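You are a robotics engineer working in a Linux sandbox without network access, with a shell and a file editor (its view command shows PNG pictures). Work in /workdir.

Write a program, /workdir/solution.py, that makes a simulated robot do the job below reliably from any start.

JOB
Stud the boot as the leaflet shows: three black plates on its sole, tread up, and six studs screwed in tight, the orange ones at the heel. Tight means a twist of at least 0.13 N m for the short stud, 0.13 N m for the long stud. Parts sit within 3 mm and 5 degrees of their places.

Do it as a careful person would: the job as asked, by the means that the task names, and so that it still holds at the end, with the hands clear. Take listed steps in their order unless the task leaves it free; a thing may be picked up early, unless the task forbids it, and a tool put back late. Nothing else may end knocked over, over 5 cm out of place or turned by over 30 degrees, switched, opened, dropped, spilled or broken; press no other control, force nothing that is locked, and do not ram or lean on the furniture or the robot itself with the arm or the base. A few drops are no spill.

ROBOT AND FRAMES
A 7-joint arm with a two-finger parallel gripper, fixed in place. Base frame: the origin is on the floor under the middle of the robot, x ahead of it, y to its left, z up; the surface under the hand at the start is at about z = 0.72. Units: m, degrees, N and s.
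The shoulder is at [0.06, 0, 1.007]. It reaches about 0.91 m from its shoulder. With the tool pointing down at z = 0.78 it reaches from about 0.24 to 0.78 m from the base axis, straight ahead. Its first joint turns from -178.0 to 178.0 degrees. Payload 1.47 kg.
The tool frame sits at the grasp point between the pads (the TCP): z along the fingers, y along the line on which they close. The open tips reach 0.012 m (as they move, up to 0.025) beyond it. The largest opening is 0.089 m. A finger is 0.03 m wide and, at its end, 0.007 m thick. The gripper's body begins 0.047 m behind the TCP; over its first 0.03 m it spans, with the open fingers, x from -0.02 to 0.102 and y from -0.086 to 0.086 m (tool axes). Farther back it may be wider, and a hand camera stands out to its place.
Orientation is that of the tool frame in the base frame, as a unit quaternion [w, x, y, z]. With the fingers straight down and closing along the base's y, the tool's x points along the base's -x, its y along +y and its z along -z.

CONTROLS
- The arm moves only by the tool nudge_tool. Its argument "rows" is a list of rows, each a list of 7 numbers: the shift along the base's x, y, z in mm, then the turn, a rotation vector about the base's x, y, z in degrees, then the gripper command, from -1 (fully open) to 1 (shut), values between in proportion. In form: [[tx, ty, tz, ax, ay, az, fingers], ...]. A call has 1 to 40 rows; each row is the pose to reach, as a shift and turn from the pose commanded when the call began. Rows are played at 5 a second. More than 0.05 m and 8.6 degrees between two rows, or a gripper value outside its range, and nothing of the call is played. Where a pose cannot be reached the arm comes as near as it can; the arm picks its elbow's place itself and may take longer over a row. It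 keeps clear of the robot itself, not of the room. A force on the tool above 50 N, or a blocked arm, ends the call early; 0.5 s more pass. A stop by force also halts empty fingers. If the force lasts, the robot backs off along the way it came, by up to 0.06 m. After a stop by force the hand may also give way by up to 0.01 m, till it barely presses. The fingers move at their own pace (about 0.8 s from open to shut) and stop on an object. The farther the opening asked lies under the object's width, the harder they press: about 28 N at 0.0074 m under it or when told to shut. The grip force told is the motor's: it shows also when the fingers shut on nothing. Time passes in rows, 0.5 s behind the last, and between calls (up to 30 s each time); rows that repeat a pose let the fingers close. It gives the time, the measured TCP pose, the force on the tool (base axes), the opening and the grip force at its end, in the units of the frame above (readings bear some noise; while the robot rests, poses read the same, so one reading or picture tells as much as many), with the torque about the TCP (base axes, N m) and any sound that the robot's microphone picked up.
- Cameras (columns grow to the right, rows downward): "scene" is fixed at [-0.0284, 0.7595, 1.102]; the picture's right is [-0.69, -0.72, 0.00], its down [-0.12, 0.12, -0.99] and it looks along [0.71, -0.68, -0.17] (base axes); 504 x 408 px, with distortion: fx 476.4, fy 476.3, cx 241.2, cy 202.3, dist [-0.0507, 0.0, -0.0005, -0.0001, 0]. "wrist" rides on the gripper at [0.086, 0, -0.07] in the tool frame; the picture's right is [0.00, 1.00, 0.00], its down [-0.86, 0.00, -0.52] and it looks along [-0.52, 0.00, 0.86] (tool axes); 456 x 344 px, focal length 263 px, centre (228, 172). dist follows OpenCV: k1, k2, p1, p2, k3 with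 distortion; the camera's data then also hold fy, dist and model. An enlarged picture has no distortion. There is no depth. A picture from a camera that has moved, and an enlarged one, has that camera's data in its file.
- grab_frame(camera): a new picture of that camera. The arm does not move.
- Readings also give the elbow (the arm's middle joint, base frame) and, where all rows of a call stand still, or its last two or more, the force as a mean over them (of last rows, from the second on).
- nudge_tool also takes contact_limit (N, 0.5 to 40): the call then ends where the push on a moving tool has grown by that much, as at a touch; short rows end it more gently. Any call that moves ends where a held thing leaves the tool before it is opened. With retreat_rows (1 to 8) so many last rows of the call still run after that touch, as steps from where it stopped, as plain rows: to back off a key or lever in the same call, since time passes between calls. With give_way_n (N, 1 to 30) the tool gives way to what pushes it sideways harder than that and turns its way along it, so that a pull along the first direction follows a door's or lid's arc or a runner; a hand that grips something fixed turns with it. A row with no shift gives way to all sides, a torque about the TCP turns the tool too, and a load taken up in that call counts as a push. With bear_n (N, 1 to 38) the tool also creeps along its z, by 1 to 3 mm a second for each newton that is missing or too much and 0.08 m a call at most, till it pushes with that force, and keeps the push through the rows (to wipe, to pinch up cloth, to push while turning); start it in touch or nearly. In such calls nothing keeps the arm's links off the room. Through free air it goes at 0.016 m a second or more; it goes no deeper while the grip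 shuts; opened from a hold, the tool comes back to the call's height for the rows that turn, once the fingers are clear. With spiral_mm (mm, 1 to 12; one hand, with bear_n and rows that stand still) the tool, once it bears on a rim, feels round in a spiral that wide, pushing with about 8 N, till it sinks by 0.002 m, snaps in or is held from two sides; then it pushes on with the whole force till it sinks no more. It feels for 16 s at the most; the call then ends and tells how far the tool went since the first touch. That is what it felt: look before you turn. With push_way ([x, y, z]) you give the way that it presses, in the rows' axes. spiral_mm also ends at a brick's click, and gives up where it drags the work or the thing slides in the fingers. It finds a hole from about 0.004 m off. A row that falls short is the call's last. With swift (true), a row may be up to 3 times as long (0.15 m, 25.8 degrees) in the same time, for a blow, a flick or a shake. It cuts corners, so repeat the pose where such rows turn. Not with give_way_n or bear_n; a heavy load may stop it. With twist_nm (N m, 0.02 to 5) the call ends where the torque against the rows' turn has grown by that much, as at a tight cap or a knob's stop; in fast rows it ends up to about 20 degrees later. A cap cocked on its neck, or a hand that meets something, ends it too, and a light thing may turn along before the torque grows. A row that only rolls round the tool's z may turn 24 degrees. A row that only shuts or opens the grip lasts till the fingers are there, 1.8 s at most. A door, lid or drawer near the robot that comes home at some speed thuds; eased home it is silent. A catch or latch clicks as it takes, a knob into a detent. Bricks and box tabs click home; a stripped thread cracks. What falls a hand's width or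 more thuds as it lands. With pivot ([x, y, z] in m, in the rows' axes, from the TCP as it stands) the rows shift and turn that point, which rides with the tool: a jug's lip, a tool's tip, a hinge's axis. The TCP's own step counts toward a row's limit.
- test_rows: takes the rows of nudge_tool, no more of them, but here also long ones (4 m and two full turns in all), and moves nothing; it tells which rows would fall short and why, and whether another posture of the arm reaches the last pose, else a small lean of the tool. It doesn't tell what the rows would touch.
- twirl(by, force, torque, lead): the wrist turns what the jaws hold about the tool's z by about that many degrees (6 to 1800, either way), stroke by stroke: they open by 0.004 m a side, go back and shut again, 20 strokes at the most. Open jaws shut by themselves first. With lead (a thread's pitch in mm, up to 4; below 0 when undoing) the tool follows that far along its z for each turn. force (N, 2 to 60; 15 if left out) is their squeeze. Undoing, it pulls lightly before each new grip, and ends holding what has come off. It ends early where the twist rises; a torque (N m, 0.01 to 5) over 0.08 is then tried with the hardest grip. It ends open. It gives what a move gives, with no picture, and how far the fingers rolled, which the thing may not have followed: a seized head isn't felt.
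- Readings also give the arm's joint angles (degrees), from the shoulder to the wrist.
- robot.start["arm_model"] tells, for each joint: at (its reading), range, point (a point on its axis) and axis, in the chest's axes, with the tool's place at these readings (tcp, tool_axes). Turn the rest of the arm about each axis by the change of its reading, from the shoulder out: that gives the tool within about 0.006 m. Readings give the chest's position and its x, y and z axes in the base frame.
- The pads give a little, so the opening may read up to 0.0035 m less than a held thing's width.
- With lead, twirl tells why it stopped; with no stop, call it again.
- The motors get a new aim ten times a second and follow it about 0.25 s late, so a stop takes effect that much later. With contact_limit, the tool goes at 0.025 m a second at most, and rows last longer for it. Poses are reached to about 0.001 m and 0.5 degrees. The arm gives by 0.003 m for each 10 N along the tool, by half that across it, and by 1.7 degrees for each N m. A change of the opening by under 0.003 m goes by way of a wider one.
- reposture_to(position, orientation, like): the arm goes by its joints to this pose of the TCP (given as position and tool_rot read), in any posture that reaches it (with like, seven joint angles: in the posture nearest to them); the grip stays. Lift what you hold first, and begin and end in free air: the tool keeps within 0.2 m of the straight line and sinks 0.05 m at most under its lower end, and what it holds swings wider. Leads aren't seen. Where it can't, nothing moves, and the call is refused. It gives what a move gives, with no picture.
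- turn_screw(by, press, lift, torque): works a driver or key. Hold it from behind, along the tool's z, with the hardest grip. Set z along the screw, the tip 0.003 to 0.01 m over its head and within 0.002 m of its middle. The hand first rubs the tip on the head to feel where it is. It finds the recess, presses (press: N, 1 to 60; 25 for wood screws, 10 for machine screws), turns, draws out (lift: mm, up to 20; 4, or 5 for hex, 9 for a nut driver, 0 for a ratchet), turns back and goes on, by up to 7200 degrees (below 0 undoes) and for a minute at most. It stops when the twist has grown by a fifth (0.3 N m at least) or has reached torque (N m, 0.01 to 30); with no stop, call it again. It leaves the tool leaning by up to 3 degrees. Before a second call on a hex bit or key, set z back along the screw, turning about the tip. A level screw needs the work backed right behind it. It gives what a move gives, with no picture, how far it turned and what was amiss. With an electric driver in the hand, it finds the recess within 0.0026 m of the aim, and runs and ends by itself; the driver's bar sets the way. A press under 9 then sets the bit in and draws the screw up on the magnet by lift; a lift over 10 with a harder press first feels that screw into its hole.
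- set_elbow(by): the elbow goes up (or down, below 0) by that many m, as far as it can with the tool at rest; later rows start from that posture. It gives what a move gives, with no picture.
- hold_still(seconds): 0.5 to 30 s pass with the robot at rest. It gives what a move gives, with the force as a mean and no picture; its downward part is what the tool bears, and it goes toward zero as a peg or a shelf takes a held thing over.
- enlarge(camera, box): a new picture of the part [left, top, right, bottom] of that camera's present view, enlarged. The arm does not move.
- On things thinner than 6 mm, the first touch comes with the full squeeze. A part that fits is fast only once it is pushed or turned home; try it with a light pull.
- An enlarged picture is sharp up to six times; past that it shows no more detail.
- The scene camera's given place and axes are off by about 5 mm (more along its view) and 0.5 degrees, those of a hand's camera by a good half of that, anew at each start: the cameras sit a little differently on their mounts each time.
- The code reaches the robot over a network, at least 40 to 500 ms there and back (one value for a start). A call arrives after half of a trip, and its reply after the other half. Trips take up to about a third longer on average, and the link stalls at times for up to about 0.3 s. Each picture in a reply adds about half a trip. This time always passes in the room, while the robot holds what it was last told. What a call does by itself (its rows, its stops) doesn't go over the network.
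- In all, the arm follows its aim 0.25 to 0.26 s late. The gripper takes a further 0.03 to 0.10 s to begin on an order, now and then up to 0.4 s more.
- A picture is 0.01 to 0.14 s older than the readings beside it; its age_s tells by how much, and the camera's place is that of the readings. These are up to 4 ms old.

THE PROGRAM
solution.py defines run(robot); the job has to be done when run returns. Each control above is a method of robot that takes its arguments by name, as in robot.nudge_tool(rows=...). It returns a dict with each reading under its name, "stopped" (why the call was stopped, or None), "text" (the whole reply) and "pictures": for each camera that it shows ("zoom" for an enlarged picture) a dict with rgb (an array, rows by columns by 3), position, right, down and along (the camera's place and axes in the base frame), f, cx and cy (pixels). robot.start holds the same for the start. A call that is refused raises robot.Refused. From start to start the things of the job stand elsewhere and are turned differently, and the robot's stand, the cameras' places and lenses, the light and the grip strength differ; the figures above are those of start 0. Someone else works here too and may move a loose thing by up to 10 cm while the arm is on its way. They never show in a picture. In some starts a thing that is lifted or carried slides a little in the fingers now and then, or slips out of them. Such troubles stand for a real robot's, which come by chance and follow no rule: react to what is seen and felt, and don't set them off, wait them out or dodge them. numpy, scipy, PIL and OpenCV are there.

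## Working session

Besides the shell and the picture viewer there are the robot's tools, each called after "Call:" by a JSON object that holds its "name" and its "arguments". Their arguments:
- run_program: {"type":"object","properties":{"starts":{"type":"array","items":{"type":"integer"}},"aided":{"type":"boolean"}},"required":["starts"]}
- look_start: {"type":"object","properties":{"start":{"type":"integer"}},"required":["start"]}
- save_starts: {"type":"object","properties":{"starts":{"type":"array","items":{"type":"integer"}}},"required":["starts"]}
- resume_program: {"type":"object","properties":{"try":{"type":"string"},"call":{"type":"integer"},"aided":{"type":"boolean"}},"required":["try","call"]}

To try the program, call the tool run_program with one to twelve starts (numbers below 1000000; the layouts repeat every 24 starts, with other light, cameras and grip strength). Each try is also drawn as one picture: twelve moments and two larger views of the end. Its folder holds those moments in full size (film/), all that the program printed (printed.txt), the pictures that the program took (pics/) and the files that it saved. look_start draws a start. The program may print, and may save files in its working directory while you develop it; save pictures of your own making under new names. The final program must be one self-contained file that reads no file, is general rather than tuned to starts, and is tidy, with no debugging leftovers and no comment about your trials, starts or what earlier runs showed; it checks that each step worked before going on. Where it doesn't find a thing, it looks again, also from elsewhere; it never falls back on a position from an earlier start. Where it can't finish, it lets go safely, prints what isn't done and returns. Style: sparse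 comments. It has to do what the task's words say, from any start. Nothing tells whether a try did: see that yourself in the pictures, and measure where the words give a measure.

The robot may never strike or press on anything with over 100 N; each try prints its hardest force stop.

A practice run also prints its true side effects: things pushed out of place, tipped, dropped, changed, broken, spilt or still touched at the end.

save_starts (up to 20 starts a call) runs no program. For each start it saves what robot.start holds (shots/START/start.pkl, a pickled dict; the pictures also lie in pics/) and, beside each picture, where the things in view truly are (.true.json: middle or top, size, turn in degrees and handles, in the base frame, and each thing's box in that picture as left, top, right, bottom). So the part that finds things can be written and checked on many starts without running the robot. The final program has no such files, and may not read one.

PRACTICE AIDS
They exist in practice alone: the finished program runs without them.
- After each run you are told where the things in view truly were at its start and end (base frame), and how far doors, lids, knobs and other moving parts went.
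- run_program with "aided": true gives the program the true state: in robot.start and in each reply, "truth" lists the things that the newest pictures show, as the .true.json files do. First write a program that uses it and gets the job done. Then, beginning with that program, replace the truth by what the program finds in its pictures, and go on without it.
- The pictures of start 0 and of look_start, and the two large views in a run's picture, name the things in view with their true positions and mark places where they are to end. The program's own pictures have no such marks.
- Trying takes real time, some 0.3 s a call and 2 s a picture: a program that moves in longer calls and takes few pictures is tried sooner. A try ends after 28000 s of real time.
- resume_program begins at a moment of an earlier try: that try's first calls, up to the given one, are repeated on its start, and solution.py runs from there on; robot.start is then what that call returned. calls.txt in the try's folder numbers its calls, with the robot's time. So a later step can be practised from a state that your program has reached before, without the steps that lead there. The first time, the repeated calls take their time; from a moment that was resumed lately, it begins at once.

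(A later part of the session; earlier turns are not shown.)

```bash
cd /workdir; cat src/d_fit.py src/e_station.py src/h_arm.py
```

```text
EDGE_COST = 0.3


def doubled(normals):
    return np.stack([normals[..., 0] ** 2 - normals[..., 1] ** 2, 2 * normals[..., 0] * normals[..., 1]], -1)


def agreement(view, shape, pose):
    """How much of the model's outline (mm) lies on edges, net of a cost for all of it; and the share that does."""
    _, pixels, normals, lengths = shape.outline(view, pose)
    lengths = lengths * view.shows(pixels) / MM
    across = pixels[:, None] + normals[:, None] * np.array([-1, 0, 1])[:, None] * 0.0002 * view.scale(pose.p)
    match = (view.sample(view.edges(), across) * doubled(normals)[:, None]).sum(-1).max(1)
    return lengths @ (match - EDGE_COST), lengths @ match / max(lengths.sum(), 40)


class Sweep:
    """Scores a model at every shift on a level, from the edges of one picture."""

    BINS = 12

    def __init__(self, view, middle, within, size, step):
        self.view, self.middle, self.step, self.reach = view, middle, step, round(within / step)
        _, points, shows = view.plan(middle, within + size, step)
        field = cv2.GaussianBlur(view.edges(), (0, 0), max(0.5, 0.5 * step * view.scale(middle)))
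        field = view.sample(field, view.pixel(points))
        a = np.arange(self.BINS) * 2 * np.pi / self.BINS
        maps = [cv2.dilate(field @ np.float32([c, s]), np.ones((2, 2))) for c, s in zip(np.cos(a), np.sin(a))]
        maps = (np.array(maps) - EDGE_COST / 2) * shows
        self.count = len(shows)
        self.windows = np.lib.stride_tricks.sliding_window_view(maps, (2 * self.reach + 1,) * 2, (1, 2))

    def scores(self, shape, pose):
        _, pixels, normals, lengths = shape.outline(self.view, pose)
        cells = (self.view.on_level(pixels, self.middle[2]) - self.middle)[:, :2] / self.step
        cells = np.round(cells + 0.5).astype(int) + self.count // 2 - self.reach
        keep = ((cells >= 0) & (cells < self.windows.shape[1])).all(1)
        bins = np.round(np.arctan2(normals[:, 1], normals[:, 0]) / np.pi * self.BINS).astype(int) % self.BINS
        return np.tensordot(lengths[keep].astype(np.float32), self.windows[(bins[keep], *cells[keep].T)], 1)

    def best(self, shape, poses):
        found = []
        for pose in poses:
            scores = self.scores(shape, pose)
            cell = np.unravel_index(scores.argmax(), scores.shape)
            found.append((scores.max(), pose.shifted(np.append(np.subtract(cell, self.reach) * self.step, 0))))
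        return sorted(found, key=lambda f: -f[0])


def refine(view, shape, pose, axes, slack):
    """Draws the model onto the picture's edges. `slack` is the doubt in mm and degrees along and about `axes`."""
    start, x, scale = pose, np.zeros(6), view.scale(pose.p)
    for reach in (1.5, 1.0, 0.7, 0.5, 0.4):
        points, pixels, normals, lengths = shape.outline(view, pose)
        offsets = np.linspace(-1, 1, 25) * max(reach * MM * scale, 1.5)
        across = pixels[:, None] + normals[:, None] * offsets[:, None]
        match = (view.sample(view.edges(), across) * doubled(normals)[:, None]).sum(-1).clip(0)
        pull = match ** 4 * np.exp(-2 * np.linspace(-1, 1, 25) ** 2) + 1e-12
        error = pull @ offsets / pull.sum(1) / scale / MM
        weight = match.max(1) ** 2 * lengths / MM * view.shows(pixels) / (1 + (3 * error / reach) ** 2) / 0.6 ** 2
        world, middle = pose @ points, pose @ shape.middle
        moves = [a * MM + 0 * world for a in axes.T] + [np.radians(np.cross(a, world - middle)) for a in axes.T]
        J = np.stack([((view.pixel(world + m) - pixels) * normals).sum(1) for m in moves], 1) / scale / MM
        prior = 1 / np.square(slack)
        x += np.linalg.solve(J.T * weight @ J + np.diag(prior), J.T @ (weight * error) - prior * x)
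        pose = start.turned(axes @ x[3:], start @ shape.middle).shifted(axes @ x[:3] * MM)
    return pose


def find_in_hand(view, shape, expected, downs):
    """The pose of a held part, or None. It may have slid between the pads in one of the directions `downs`."""
    stud, middle, side = isinstance(shape, Stud), expected @ shape.middle, view.tool.R[:, 1]
    across = unit(np.cross(side, middle - view.camera.p))
    axes = np.stack([across, side, np.cross(across, side)], 1)
    rolled = [expected.turned(expected.R[:, 2] * roll) for roll in ((0, -30, -15, 15) if stud else (0,))]
    depth, spin = (0.05, 5) if stud else (2, 1)

    def score(pose):
        return agreement(view, shape, pose)[0]

    def best_of(tips, shifts, tip_slack):
        starts = [start.turned(side * tip, middle).shifted(across * shift * MM)
                  for start in rolled for tip in tips for shift in shifts]
        slack = [3, 0.3, depth, 0.7, tip_slack, spin]
        fit = max((refine(view, shape, start, axes, slack) for start in sorted(starts, key=score)[-3:]), key=score)
        return fit if stud else refine(view, shape, fit, axes, slack)

    square, tipped = best_of([0], np.arange(-6, 6.1, 0.5), 1.5), best_of(range(-24, 25, 8), range(-10, 11), 6)
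    pose = tipped if score(tipped) > 1.15 * score(square) + 3 else square
    if agreement(view, shape, pose)[1] < 0.5:
        return None
    if stud:
        # A stud is too small to show its distance: a clear shift is a slide downward, a slight one is sideways.
        seen = (pose @ shape.middle - middle) @ across
        way = max((down - side * (down @ side) for down in downs), key=lambda down: seen * down @ across)
        if abs(seen) < 0.0007 or np.sign(seen) * way @ across < 0.3:
            way = view.tool.R[:, 0]
        pose = pose.shifted(seen * (way / (way @ across) - across))
    return pose
NEAREST = 0.24


@dataclass(eq=False)
class Sighting:
    shape: Shape
    pose: Pose
    eye: np.ndarray = None

    @property
    def middle(self):
        return self.pose @ self.shape.middle

    @property
    def tilt(self):
        return angle(self.pose.R[:, 2], Z)

    def overlaps(self, other):
        return (self.shape in STUDS) == (other.shape in STUDS) and np.linalg.norm(self.middle - other.middle) < 0.012


def box_distance(points, boxes):
    """Signed distance from each point to each box."""
    beyond = np.abs(points[..., None, :] - boxes.mean(1)) - np.diff(boxes, axis=1)[:, 0] / 2
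    return np.linalg.norm(beyond.clip(0), axis=-1) + beyond.max(-1).clip(max=0)


class Station:
    """What stands on the table, as boxes in the boot's frame."""

    BOOT = np.array([((-0.052, -0.11, 0.025), (0.052, 0.142, SOLE)),
                     ((-0.042, -0.128, 0.115), (0.038, -0.11, SOLE)),
                     ((-0.03, -0.141, 0.125), (0.026, -0.128, SOLE)),
                     ((-0.059, 0.04, 0.025), (0.059, 0.066, SOLE + 0.002))])
    RINGS = SOCKETS[:, None] + np.array([(-0.006, -0.006, SOLE - RING), (0.006, 0.006, 0)])
    LAST = np.array([((-0.06, -0.126, 0), (0.06, 0.13, 0.025))])
    RISERS = np.array([((x - 0.013, y - 0.025, 0), (x + 0.013, y + 0.025, RISER))
                       for x, y in ((-0.075, 0.24), (0.005, 0.2445), (0.085, 0.238))])
    LEAFLET = np.array([((0.15 + 0.4 * z, 0.02, z), (0.4, 0.56, z + 0.04)) for z in np.arange(0, 0.27, 0.04)])
    ROOM = np.array([((-0.4, -1.2, 0), (0.5, -0.465, 0.065)),
                     ((0.34, -1.2, 0), (0.6, 0.6, 1.2)),
                     ((0.17, -1.2, 0.6), (0.6, 0.6, 1.2))])

    def __init__(self, boot):
        self.boot, self.parts = boot, []
        self.block = boot @ Pose(BLOCK.place + MAT * Z, np.eye(3))

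    def box_of(self, shape, pose):
        points = (self.boot.inv() @ pose) @ shape.hull
        return np.array([points.min(0), points.max(0)])

    def floors(self):
        return np.array([((-0.42, -1.2, -0.1), (0.5, 0.6, 0)), ((*-BOARD, 0), (*BOARD, MAT)),
                         self.box_of(BLOCK, self.block), *self.LAST, *self.RISERS])

    def obstacles(self, but=None):
        parts = [self.box_of(part.shape, part.pose) for part in self.parts if part is not but]
        fixed = self.floors(), self.BOOT, self.RINGS, self.LEAFLET, self.ROOM
        return np.concatenate([*fixed, np.reshape(parts, (-1, 2, 3))])

    def holes(self):
        return self.block @ np.c_[BLOCK.holes, np.full(6, BLOCK.top)]

    def seat(self, plate):
        return self.boot @ Pose(plate.place + SOLE * Z, np.eye(3))

    def level(self, height):
        return self.boot.p[2] + height

    def bears(self, shape, pose, level):
        """Whether a part with this pose would rest on that level, and not in something or in the air."""
        points = (self.boot.inv() @ pose) @ shape.hull
        if level > self.level(SOLE - 0.01):
            return box_distance(points.mean(0) * [1, 1, 0] + SOLE * Z, self.BOOT).min() < MM
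        if isinstance(shape, Stud) and abs(level - self.level(BLOCK_TOP - SHANK)) < MM:
            return pose.R[2, 2] > 0.95 and np.linalg.norm(self.holes() - pose.p, axis=1).min() < 0.003
        gap = box_distance(points, self.floors()).min()
        return -0.002 < gap < (0.001 if isinstance(shape, Stud) else RISER - MAT + MM)

    def levels(self, shape, near):
        if near[2] > self.level(SOLE - 0.05):
            return self.level(np.array([SOLE, PLATE_TOP]))
        return self.level(np.array([0, MAT, BLOCK_TOP, BLOCK_TOP - SHANK if isinstance(shape, Stud) else RISER]))


def orange_share(view, shape, pose):
    body = shape.hull[shape.hull[:, 2] > 0] * [0.6, 0.6, 0.9]
    pixels = view.pixel(pose @ body)
    red, green, _ = view.sample(view.rgb, pixels).T
    shown = view.shows(pixels)
    return ((red > 1.55 * green + 5) & shown).sum() / max(shown.sum(), 1)


def match_resting(view, station, shapes, sweep, earlier, propped):
    """The part that fits the picture best, lying freely or propped on something: score, share and sighting."""
    near, guesses, best = sweep.middle, [], (0, 0, None)
    for shape in shapes:
        for group in shape.rests(propped):
            for score, pose in sweep.best(shape, [Pose(near - R @ shape.middle, R) for R in group])[:2]:
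                if not isinstance(shape, Stud) or shape.orange == (orange_share(view, shape, pose) > 0.4):
                    guesses.append((score, shape, pose))
    for _, shape, guess in sorted(guesses, key=lambda g: -g[0])[:6 if propped else 4]:
        for level in station.levels(shape, near):
            pose = guess
            for tilt_slack in (6, 6, 2) if propped else (0.5,):
                height = (shape.resting(near, pose.R, level) @ shape.middle)[2]
                pose = shape.resting(view.on_level(view.pixel(pose @ shape.middle), height), pose.R, level)
                pose = refine(view, shape, pose, np.eye(3), [2, 2, 0.1, tilt_slack, tilt_slack, 6])
            score, share = agreement(view, shape, pose)
            plain = share > (0.6 if propped else 0.55) and score > (30 if shape in STUDS else 100)
            if not plain or not station.bears(shape, pose, level):
                continue
            if earlier is not None and earlier.eye is not None:
                off_ray = np.cross(pose @ shape.middle - earlier.eye, unit(earlier.middle - earlier.eye))
                score -= 3 * min(np.linalg.norm(off_ray) / MM, 6)
            if score > best[0]:
                best = score, share, Sighting(shape, pose, view.camera.p)
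    return best


def identify(view, station, shapes, near, within, earlier=None):
    """The part that rests near a point, or None. An earlier sighting helps to tell on which level."""
    size = max(np.linalg.norm(shape.hull - shape.middle, axis=1).max() for shape in shapes)
    sweep = Sweep(view, near, within, 1.3 * size, 0.0005 if size < 0.02 else 0.001)
    score, share, seen = match_resting(view, station, shapes, sweep, earlier, False)
    if share < (0.7 if shapes[0] in STUDS else 0.8):
        better, _, propped = match_resting(view, station, shapes, sweep, earlier, True)
        if better > 1.15 * score + 4:
            return propped
    return seen


def peaks(strength, points, apart, least):
    tops = np.argwhere((strength >= cv2.dilate(strength, np.ones((apart, apart)))) & (strength > least))
    return [points[i, j] for i, j in sorted(tops, key=lambda top: -strength[tuple(top)])]


def open_ground(view, station, height):
    """A plan of the table in the boot's axes, and where nothing hides it."""
    view.hide(station.boot, station.BOOT + [[-0.004], [0.004]])
    rgb, points, shows = view.plan(view.on_level(view.centre, station.level(height)), 0.34, 0.002, station.boot.R)
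    beyond = np.concatenate([station.LEAFLET[:1], station.ROOM[:2]])
    local = station.boot.inv() @ points
    return rgb, points, shows & (box_distance(local, beyond).min(-1) > 0) & (points[..., 0] > NEAREST)


def stud_spots(view, station):
    """Places that differ from their surroundings on all four sides."""
    rgb, points, shows = open_ground(view, station, MAT + 0.008)
    image = np.log(rgb + 25)
    differences = []
    for axis in (0, 1):
        around = median_filter(image, size=np.roll([11, 1, 1], axis))
        differences += [np.linalg.norm(image - np.roll(around, shift, axis), axis=2) for shift in (-13, 13)]
    odd = np.minimum(np.min(differences, 0), 0.5) * cv2.erode(shows.astype(np.uint8), np.ones((3, 3)))
    return peaks(cv2.GaussianBlur(odd.astype(np.float32), (0, 0), 2.5) * shows, points, 9, 0.1)


def plate_spots(view, station):
    """Places as wide as a plate that are darker than what lies round them."""
    rgb, points, shows = open_ground(view, station, RISER + 0.004)
    shows &= box_distance(station.boot.inv() @ points, station.LAST)[..., 0] > 0.004
    light = np.log(rgb.max(2) + 10)
    around = cv2.morphologyEx(light, cv2.MORPH_CLOSE, cv2.getStructuringElement(cv2.MORPH_ELLIPSE, (29, 29)))
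    return peaks(cv2.GaussianBlur((around - light).clip(max=1) * shows, (0, 0), 7) * shows, points, 21, 0.12)
class Arm:
    """The robot's controls. Rows are relative to the commanded pose, so that pose is kept as `aim`."""

    def __init__(self, robot):
        self.robot, self.opening = robot, FULL_OPEN
        self.read(robot.start)
        self.aim, picture = self.tool, robot.start["pictures"]["wrist"]
        u, _, v = np.linalg.svd(np.stack([picture[k] for k in ("right", "down", "along")], 1))
        self.eye = self.tool.inv() @ Pose(np.array(picture["position"]), u @ v)
        self.wide = View(picture, self.tool, self.width, self.eye)

    def read(self, reply):
        self.tool = Pose(np.array(reply["position"]), Rotation.from_quat(np.roll(reply["tool_rot"], -1)).as_matrix())
        self.q, self.width = np.array(reply["joint angles"]), reply["gripper_width"]
        self.twist, self.stopped = reply["moment"][2], reply["stopped"] or ""
        note(self, reply)  # DEV

    def play(self, rows, **options):
        fingers = 1 - 2 * float(self.opening) / FULL_OPEN
        self.read(self.robot.nudge_tool(rows=[[*map(float, row), fingers] for row in rows], **options))

    def move(self, goal, step=0.015, rest=2, **limits):
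        """Goes straight to a pose; returns whether it got there unhindered."""
        row = np.r_[(goal.p - self.aim.p) / MM, turn_of(goal.R @ self.aim.R.T)]
        distance, degrees = self.aim.gap(goal)
        count = int(np.clip(np.ceil(max(distance / step, degrees / 6)), 1, 36))
        self.play([row * min(k / count, 1) for k in range(1, count + rest + 1)], **limits)
        there = not self.stopped and self.tool.gap(goal)[0] < 0.005
        self.aim = goal if there else self.tool
        return there

    def shift(self, by, **options):
        return self.move(self.aim.shifted(by), **options)

    def settle(self, goal, **limits):
        """Goes to a pose and works off the error that friction in the joints leaves."""
        there = self.move(goal, **limits)
        for _ in range(3):
            distance, degrees = self.tool.gap(goal)
            if not there or (distance < 0.0006 and degrees < 0.5):
                break
            there = self.move(self.aim.turned(0.6 * turn_of(goal.R @ self.tool.R.T))
                              .shifted(0.6 * (goal.p - self.tool.p)), rest=1, **limits)
        log("   settle", ((self.tool.p - goal.p) / MM).round(1), round(self.tool.gap(goal)[1], 2))  # DEV
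        return there

    def feel_round(self, push):
        """Bears down and feels in a spiral for the way in."""
        self.play(np.zeros((3, 6)), bear_n=push, spiral_mm=2.5, push_way=[0, 0, -1])
        self.aim = self.tool

    def grip(self, opening):
        self.opening = min(opening, FULL_OPEN)
        self.move(self.aim)

    def reposture(self, pose, like):
        """Goes by the joints; returns whether the robot found a way."""
        quaternion = np.roll(Rotation.from_matrix(pose.R).as_quat(), 1)
        try:
            self.read(self.robot.reposture_to(position=pose.p.tolist(), orientation=quaternion.tolist(),
                                              like=like.tolist()))
        except self.robot.Refused:
            log("   REFUSED", self.q.round(), like.round())  # DEV
            self.stopped = ""
            return False
        self.aim = self.tool if self.stopped else pose
        if np.abs(self.q - like).max() > 10: log("   posture off", like.round(), self.q)  # DEV
        return not self.stopped

    def twirl(self, **options):
        """Turns what the fingers hold; returns how far they rolled."""
        reply = self.robot.twirl(**options)
        self.read(reply)
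        log("   twirl", options["by"], [self.reply.get(k) for k in ("fingers rolled", "strokes", "position", "moment", "gripper_width")])  # DEV
        self.aim, self.opening = self.tool, self.width
        return reply["fingers rolled"]

    def look(self, point=None, radius=0.0):
        """A picture of everything, or an enlarged one of what lies round a point."""
        if point is None:
            picture = self.robot.grab_frame(camera="wrist")["pictures"]["wrist"]
        else:
            wide = self.wide
            wide.camera = self.tool @ self.eye
            size = wide.size * np.clip(2 * radius * wide.scale(point) / wide.size[1], 1 / 6, 1)
            corner = np.clip(wide.pixel(point) - size / 2, 0, wide.size - size)
            box = np.r_[corner, corner + size].round().astype(int).tolist()
            picture = self.robot.enlarge(camera="wrist", box=box)["pictures"]["zoom"]
        view = View(picture, self.tool, self.width, self.eye)
        dump(view, picture, self)  # DEV
        return view

    def viewing(self, point, R, distance, slope=(0.0, -0.16)):
        """Tool poses with axes R from which the camera sees a point at this distance and slope off its axis."""
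        return Pose(point - R @ (self.eye @ (distance * unit([*slope, 1]))), R)
```

```bash
cd /workdir; cat src/f_plan.py src/z_dev.py dev/build.py dev/cover.py dev/t6.py
```

```text
class Chain:
    """The arm's kinematics, for one posture or a stack of them."""

    def __init__(self, start):
        model, chest = start["arm_model"], Pose(np.array(start["chest position"]), np.transpose(start["chest axes"]))
        self.at, self.limits = np.array(model["at"]), np.array(model["range"])
        self.points, self.axes = chest @ model["point"], unit(model["axis"]) @ chest.R.T
        self.tool = chest @ Pose(np.array(model["tcp"]), np.transpose(model["tool_axes"]))
        self.cross = np.cross(np.eye(3), self.axes[:, None])

    def forward(self, q):
        """The tool's pose, and a point on each joint's axis with its direction."""
        a = np.radians(q - self.at)[..., None, None]
        turns = np.eye(3) + np.sin(a) * self.cross + (1 - np.cos(a)) * (self.cross @ self.cross)
        link, points, axes = Pose(np.zeros(3), np.eye(3)), [], []
        for Q, point, axis in zip(np.moveaxis(turns, -3, 0), self.points, self.axes):
            link = link @ Pose(point - Q @ point, Q)
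            points.append(link @ point)
            axes.append(link.R @ axis)
        return link @ self.tool, np.stack(points, -2), np.stack(axes, -2)

    def converge(self, q, goal, steps, moving=1.0):
        """Damped least squares toward the goal; returns the posture and whether it got there."""
        for _ in range(steps):
            tool, points, axes = self.forward(q)
            error = np.concatenate([goal.p - tool.p, 0.3 * np.radians(turn_of(goal.R @ tool.inv().R))], -1)
            JT = np.concatenate([np.cross(axes, tool.p[..., None, :] - points), 0.3 * axes], -1) * np.c_[moving]
            gram = np.swapaxes(JT, -1, -2) @ JT + 1e-4 * np.eye(6)
            dq = np.degrees(JT @ np.linalg.solve(gram, error[..., None]))[..., 0]
            q = q + dq / np.maximum(1, np.abs(dq).max(-1, keepdims=True) / 20)
        return q, np.abs(error).max(-1) < 0.0005

    def postures(self, goals):
        """For each goal the easiest posture with the elbow up, and its strain."""
        wrists = goals @ (-0.25 * Z)
        best, least = np.zeros((len(wrists), 7)), np.full(len(wrists), np.inf)
        for roll, bend in ((0, 80), (80, 60), (-80, 60), (0, -40)):
            q = np.tile([0.0, 10, 0, 90, roll, bend, 0], (len(wrists), 1))
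            q[:, 0] = bearing(wrists - self.points[0])
            q[:, 6] = bearing((self.forward(q)[0].inv().R @ goals.R)[..., 0])
            q, there = self.converge(q, goals, 20, [1, 1, 0, 1, 1, 1, 1])
            q = wrap(q)
            strain = np.where(there, self.strain(q), np.inf)
            best[strain < least] = q[strain < least]
            least = np.minimum(strain, least)
        return best, least

    def strain(self, q):
        """Grows near a straight elbow, a straight wrist or a joint's end; infinite where the arm shouldn't be."""
        spare = np.minimum(q - self.limits[:, 0], self.limits[:, 1] - q).min(-1)
        room = np.stack([q[..., 3] - 34, np.abs(q[..., 5]) - 14, 140 - q[..., 5], 152 - q[..., 3], spare - 4], -1)
        strain = np.square((1 - room / 18).clip(0)).sum(-1) + 0.3 * (q[..., 5] < 0) + np.abs(q[..., 4]) / 300
        return np.where(room.min(-1) > 0, strain, np.inf)


def separation(frames, boxes, obstacles):
    """For each frame, how far its boxes at least stay from the obstacles."""
    own = np.swapaxes(frames.R, 1, 2)
    fixed = np.broadcast_to(np.eye(3), own.shape)
    axes = np.concatenate([fixed, own, unit(np.cross(fixed[:, :, None], own[:, None]).reshape(-1, 9, 3))], 1)
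    axes, local = axes.astype(np.float32), (axes @ frames.R).astype(np.float32)
    middles, halves = (np.float32(v.T) for v in (obstacles.mean(1), np.diff(obstacles, axis=1)[:, 0] / 2))
    offset, reach = axes @ middles - axes @ np.float32(frames.p[..., None]), np.abs(axes) @ halves
    least = np.full(len(axes), np.inf)
    for low, high in np.float32(boxes):
        gaps = np.abs(offset - local @ (high + low)[:, None] / 2) - reach - np.abs(local) @ (high - low)[:, None] / 2
        least = np.minimum(least, gaps.max(1).min(1))
    return least


@dataclass(eq=False)
class Approach:
    """A way in to a pose: the posture to start from, and the poses from there to the goal."""

    posture: np.ndarray
    standoff: Pose
    above: Pose
    goal: Pose

    def shifted(self, by):
        return Approach(self.posture, *(pose.shifted(by) for pose in (self.standoff, self.above, self.goal)))


class Planner:
    EXITS = ((0, 8, 0), (-6, 6, 0), (6, 6, 0), (0, 14, -14), (0, 18, 0), (-10, 18, -8), (10, 18, -8), (0, 32, -14))

    def __init__(self, chain, station):
        self.chain, self.station, self.failed = chain, station, []

    def clearance(self, q, tools, boxes, obstacles):
        to_boot, points = self.station.boot.inv(), self.chain.forward(q)[1]
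        forearm = points[:, 5, None] + np.linspace(0, 0.8, 6)[:, None] * (points[:, 3] - points[:, 5])[:, None]
        arm = box_distance(to_boot @ forearm, obstacles).min((1, 2)) - 0.06
        return np.minimum(arm, separation(to_boot @ tools, boxes, obstacles))

    def ranked(self, tools, costs, boxes, obstacles, margin, now, most=150):
        """The reachable ones of these poses, best first, as (index, posture, cost)."""
        for pose in self.failed:
            alike = (np.linalg.norm(tools.p - pose.p, axis=1) < 0.015) & ((tools.R * pose.R).sum((1, 2)) > 2.9)
            costs = costs + 3 * alike
        order = np.argsort(costs)[:np.isfinite(costs).sum()]
        if len(order):
            order = order[separation(self.station.boot.inv() @ tools[order], boxes, obstacles) > margin][:most]
        if not len(order):
            return []
        q, strain = self.chain.postures(tools[order])
        far = np.abs(q - now).max(1)
        total = costs[order] + 2 * strain + far / 400 + np.clip(far / 3 - 1.5, 0, 1)
        total[self.clearance(q, tools[order], boxes, obstacles) <= margin] = np.inf
        return [(order[k], q[k], total[k]) for k in np.argsort(total) if np.isfinite(total[k])]

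    def approach(self, goal, posture, boxes, obstacles, distance):
        """A clear, straight way down to the goal from free air, or None."""
        above, best = goal.shifted(0.012 * Z), (0.009, None)
        away = unit((goal.p - self.station.boot.p) * [1, 1, 0])
        for way in (Z, -goal.R[:, 2], Z + 0.5 * away, Z - 0.5 * heading(bearing(goal.p))):
            path = above.shifted(np.linspace(0, distance - 0.012, 6)[:, None] * unit(way))
            q, postures = posture, []
            for k in range(6):
                q, there = self.chain.converge(q, path[k], 4)
                postures.append(q)
            if there and np.isfinite(self.chain.strain(np.array(postures))).all():
                room = self.clearance(np.array(postures), path, boxes, obstacles)
                if room.min() > 0.0005 and room[-1] > best[0] + 0.001:
                    best = room[-1], Approach(q, path[-1], above, goal)
                if best[0] > 0.015:
                    break
        return best[1]

    def route(self, start, end, boxes):
        """Postures to pass through so that the arm clears everything on its way, or None."""
        obstacles = self.station.obstacles()

        def room(q):
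            return self.clearance(q, self.chain.forward(q)[0], boxes, obstacles)

        def clear(a, b):
            q = np.linspace(a, b, 3 + int(np.abs(b - a) @ [2, 2, 1, 1.5, 0.7, 0.7, 0.3] / 2))
            p = self.chain.forward(q)[0].p
            stray = np.linalg.norm(p - np.linspace(p[0], p[-1], len(p)), axis=1).max()
            gaps = room(q)
            from_ends = np.minimum(*(np.linalg.norm(p - p[k], axis=1) * 0.15 + gaps[k] - 0.003 for k in (0, -1)))
            return (stray < 0.17 and p[:, 2].min() > p[[0, -1], 2].min() - 0.04
                    and (gaps > np.minimum(from_ends, 0.02)).all())

        def exits(q):
            near = q + np.array([[swing, -rise, 0, -fold, 0, 0, 0] for swing, rise, fold in self.EXITS])
            return [stop for stop, gap in zip(near, room(near)) if gap > 0.025 and clear(q, stop)]

        def length(legs):
            return np.linalg.norm(np.diff(self.chain.forward(np.array(legs))[0].p, axis=0), axis=1).sum() + 0.1 * len(legs)

        if clear(start, end):
            return [end]
        out, back = exits(start), exits(end)
        middles = [(start + end) / 2 - [0, rise, 0, 0, 0, 0, 0] for rise in (10, 20, 35, 50)]
        options = [[stop] for stop in out + back + middles] + [[a, b] for a in out for b in back]
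        options += [[a, middle, b] for a in out[:3] for middle in middles[1:] for b in back[:3]]
        for legs in sorted(([start, *stops, end] for stops in options), key=length):
            if all(map(clear, legs, legs[1:])):
                return legs[1:]
        return None
import pickle as _pk, time as _tm
_T0 = _tm.time(); _N = [0]; _ARM = [None]
np.set_printoptions(precision=4, suppress=True, linewidth=200, legacy="1.25")
def log(*a):
    with open("log.txt", "a") as f: _print(f"[{_ARM[0].reply['time_s'] if _ARM[0] else 0:6.0f} #{_N[0]}]", *a, file=f)
_print = print
def print(*a):
    log(*a); _print(*a, flush=True)
def rel(job, p): return ((job.station.boot.inv() @ p) / MM).round(1)
def dump(view, picture, arm):
    _ARM[0] = arm; _N[0] += 1
    pic = dict(picture); pic["rgb"] = cv2.imencode(".png", picture["rgb"])[1]
    _pk.dump(dict(pic=pic, p=arm.tool.p, R=arm.tool.R, w=arm.width, eye=(arm.eye.p, arm.eye.R), truth=arm.reply.get("truth")), open(f"v{_N[0]:03d}.pkl", "wb"))
def note(arm, reply):
    arm.reply = reply; _ARM[0] = arm
    if arm.stopped: log("   stopped:", arm.stopped[:70].replace("the force on the tool changed by as much as was ask", "TOUCH"), reply.get("ft_force"))
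    odd = [l for l in reply["text"].splitlines() if l.split(":")[0] not in _KNOWN and not l.startswith("stopped")]
    if odd: log("   sound/odd:", odd)
    if reply["time_s"] > _CAP[0]: raise SystemExit("dev time cap")
_CAP = [5000]
_KNOWN = {"joints allow a turn about the tool's z of", "time_s", "position", "tool_rot", "ft_force", "mean force", "moment", "gripper_width", "grip_force", "joint angles", "elbow", "chest position", "chest axes", "stopped", "fingers rolled", "strokes", ""}
def trace():
    import traceback; log(traceback.format_exc())
def stud_yaw(arm, socket):
    if "truth" not in arm.reply: return None
    arm.robot.grab_frame(camera="wrist"); r = arm.robot.hold_still(seconds=0.5)
    return [(t["name"], t["yaw"], ((np.array(t["centre"]) - socket) / MM).round(1)) for t in r["truth"] if "centre" in t and np.linalg.norm(np.array(t["centre"])[:2] - socket[:2]) < 0.005 and "stud" in t["name"]] + [(t["name"], t["yaw"]) for t in r["truth"] if "board" in t["name"]]
import glob,sys,re
final='final' in sys.argv
parts=[open(f).read().rstrip('\n') for f in sorted(glob.glob('/workdir/src/[a-y]_*.py'))]
s='\n\n\n'.join(parts)+'\n'
if final: s=''.join(l for l in s.splitlines(True) if not l.rstrip().endswith('# DEV'))
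else:
    s+='\n\n'+open('/workdir/src/z_dev.py').read()
    for f in sys.argv[1:]: s+='\n\n'+open(f).read()
open('/workdir/solution.py','w').write(s); compile(s,'s','exec'); print(len(s.splitlines()),'lines')
# python cover.py plate|stud N seed
__name__='x'; exec(open('/workdir/dev/t6.py').read())
__name__='__main__'; from multiprocessing import Pool
kind,N,seed=sys.argv[1],int(sys.argv[2]),int(sys.argv[3])
def settle(st,sh,xy,yaw,others):
    boxes=np.concatenate([st.floors(),others.reshape(-1,2,3)]); best=(9,None)
    pts=np.array([[x,y,0] for x in np.linspace(-1,1,15)*sh.half[0] for y in np.linspace(-1,1,9)*sh.half[1]]); pts=pts[sh.solid(pts*0.97+[0,0,0.004])]
    for rx in range(-32,33,2):
        Rs=turn(yaw*Z)@turn(np.array([[rx,ry,0] for ry in range(-32,33,2)]))
        P=np.einsum('kij,nj->kni',Rs,pts)+np.append(xy,0)
        inside=((P[...,None,:2]>boxes[:,0,:2])&(P[...,None,:2]<boxes[:,1,:2])).all(-1)
        z=((inside*boxes[:,1,2]).max(-1)-P[...,2]).max(1); c=z+0.004*Rs[:,2,2]+1e-5*np.hypot(rx,np.arange(-32,33,2)); k=c.argmin()
        if c[k]<best[0]: best=c[k],Pose(np.append(xy,z[k]),Rs[k])
    return best[1]
def sample(i):
    rng=np.random.default_rng([seed,i]); st,ch=layout(int(rng.integers(24))); now=np.array([0,-10,0,100,0,80,0.])
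    plates=[p for sh in PLATES for p in st.parts if p.shape is sh]; studs=[p for p in st.parts if p.shape in STUDS]
    if kind=='plate':
        k=int(rng.integers(len(plates))); sh=plates[k].shape; st.parts=plates[k+1:]+studs
    else:
        k=int(rng.integers(len(studs))); sh=studs[k].shape; st.parts=studs[k+1:]
    others=np.array([st.box_of(p.shape,p.pose) for p in st.parts])
    while True:
        if kind=='plate':
            xy=rng.uniform([-0.15,0.0],[0.14,0.3]); pose=settle(st,sh,xy,rng.uniform(0,360),others)
            if box_distance(pose@sh.hull,np.array([((-0.03,-0.08,0.03),(0.03,0.11,0.2))])).min()<0: continue
        else:
            xy=rng.uniform([-0.22,-0.34],[0.18,0.15]); tilt=rng.choice(sh.tilts,p=np.array([1 if t==sh.lying else 0.1 for t in sh.tilts])/(1+0.1*(len(sh.tilts)-1)))
            R=turn(rng.uniform(0,360)*Z)@turn(tilt*Y); f=st.floors(); lv=(((xy>f[:,0,:2])&(xy<f[:,1,:2])).all(1)*f[:,1,2]).max()
            pose=sh.resting(xy,R,lv)
            if box_distance(pose@sh.hull,np.concatenate([f,others.reshape(-1,2,3),[((-0.03,-0.08,0.025),(0.03,0.11,0.2))]])).min()<-1e-4: continue
        break
    part=Sighting(sh,st.boot@pose); st.parts.append(part); pl=Planner(ch,st); t0=time.time()
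    g=plan_grasp(pl,part,now); ok=g and pl.route(now,g.way.posture,hand_boxes(g.width,g.play))
    if not g and 'plan_shove' in globals(): ok=-1 if plan_shove(pl,part,now) else 0
    return dict(i=i,boot=st.boot.p,xy=xy,z=pose.p[2],tilt=part.tilt,name=sh.name,cost=g and g.cost,route=ok,t=time.time()-t0,hull=(pose@sh.hull)[:,:2])
if len(sys.argv)>4:
    print({k:v for k,v in sample(int(sys.argv[4])).items() if k!='hull'}); sys.exit()
with Pool(2) as p: out=p.map(sample,range(N),1)
S=2000; im=np.full((1500,900,3),255,np.uint8); px=lambda q:(np.asarray(q)[...,:2]*[S,-S]+[480,680]).astype(np.int32)
st=Station(Pose(np.array([0.605,0,0.72]),np.eye(3)))
for b in np.concatenate([st.floors()[1:],st.BOOT]): cv2.rectangle(im,tuple(px(b[0]).tolist()),tuple(px(b[1]).tolist()),(0,0,0),1)
for o in out:
    col=((200,0,200) if o['route']==-1 else (255,0,0)) if o['cost'] is None else (0,0,255) if not o['route'] else (0,170,0) if o['cost']<(8 if kind=='plate' else 12) else (200,170,0)
    cv2.circle(im,tuple(px(o['xy']).tolist()),6,col,-1)
    if o['cost'] is None: cv2.polylines(im,[cv2.convexHull(px(o['hull']))],True,col,1); cv2.putText(im,f"{o['i']}",tuple((px(o['xy'])+6).tolist()),0,0.4,(0,0,0),1)
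im=im[:760] if kind=='plate' else im[340:1420]
cv2.imwrite(f'/workdir/pics/cover_{kind}.png',im[...,::-1])
print(kind,'no plan',sum(o['cost'] is None for o in out),'shove',sum(o['route']==-1 for o in out),'no route',sum(o['cost'] is not None and not o['route'] for o in out),'of',N,'max t',max(o['t'] for o in out))
exec(open('/workdir/dev/lib.py').read())
import json
def layout(s):
    T={}
    for f in glob.glob(f'/workdir/shots/{s}/pics/*.true.json'):
        d=json.load(open(f)); d=d if isinstance(d,list) else d.get('things',d)
        for t in d: T[(t['name'],tuple(np.round(t['centre'],3)))]=t
    T=list(T.values()); B=np.round((np.array([t for t in T if t['name']=='heel plate'][0]['centre'])-[0.005,0.245,0])/0.005)*0.005; B[2]=0.72
    st=Station(Pose(B,np.eye(3)))
    for t in T:
        c=np.array(t['centre'])
        if t['name'].endswith('plate'):
            sh=[p for p in PLATES if p.name==t['name']][0]; st.parts.append(Sighting(sh,sh.resting(c,turn((t['yaw']+90)*Z),0.741)))
        elif t['name'].endswith('stud'):
            sh=LONG if t['name'][0]=='l' else SHORT; tilt=min(sh.tilts,key=lambda a:abs(a-t['tilt']))
            R=turn((t['yaw']+90*(0<tilt<180))*Z)@turn(tilt*Y)
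            lv=min((0.72,0.731,0.737),key=lambda l:abs((sh.resting(c,R,l)@sh.middle)[2]-c[2]))
            st.parts.append(Sighting(sh,sh.resting(c,R,lv)))
    return st,Chain(pickle.load(open(f'/workdir/shots/{s}/start.pkl','rb')))
if __name__=='__main__':
  for s in map(int,sys.argv[1:]):
    st,ch=layout(s); pl=Planner(ch,st); now=np.array([0,-10,0,100,0,80,0.]); print('start',s,st.boot.p)
    for part in list(st.parts):
        t0=time.time(); g=plan_grasp(pl,part,now); t1=time.time()
        head=f'  {part.shape.name:10s} t{part.tilt:3.0f} {((part.middle-st.boot.p)*1000).round().astype(int)}'
        if g is None: print(head,'NO PLAN'); continue
        lean=angle(g.way.goal.R[:,2],-Z); keep=st.parts; st.parts=[p for p in keep if p is not part]
        r0=None
        if isinstance(part.shape,Slab): kind='seat'; w=plan_seat(pl,g,g.way.posture)
        elif ready_to_screw(g.grip): kind='socket'; w=plan_socket(pl,g,g.way.posture,st.boot@SOCKETS[5])
        else:
            kind='hole'; w=plan_hole(pl,g,g.way.posture)
            if w is None: kind='ground' if np.isinf(into_hole(g.grip,g.width)[2]) else 'GROUND!'; w=plan_ground(pl,g,g.way.posture)
        r=w and pl.route(g.way.posture,w.posture,g.boxes()); st.parts=keep
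        r0=pl.route(now,g.way.posture,hand_boxes(g.width,g.play))
        print(head,f'c{g.cost:4.1f} w{g.width*1000:.0f} play{g.play*1000:.0f} lean{lean:3.0f} slant{slant(g.grip):4.0f}',g.way.posture.round().astype(int),r0 and len(r0),kind,w and (round(angle(w.goal.R[:,2],-Z)),w.posture.round().astype(int)),r and len(r),f'{t1-t0:.1f}s {time.time()-t1:.1f}s')
```

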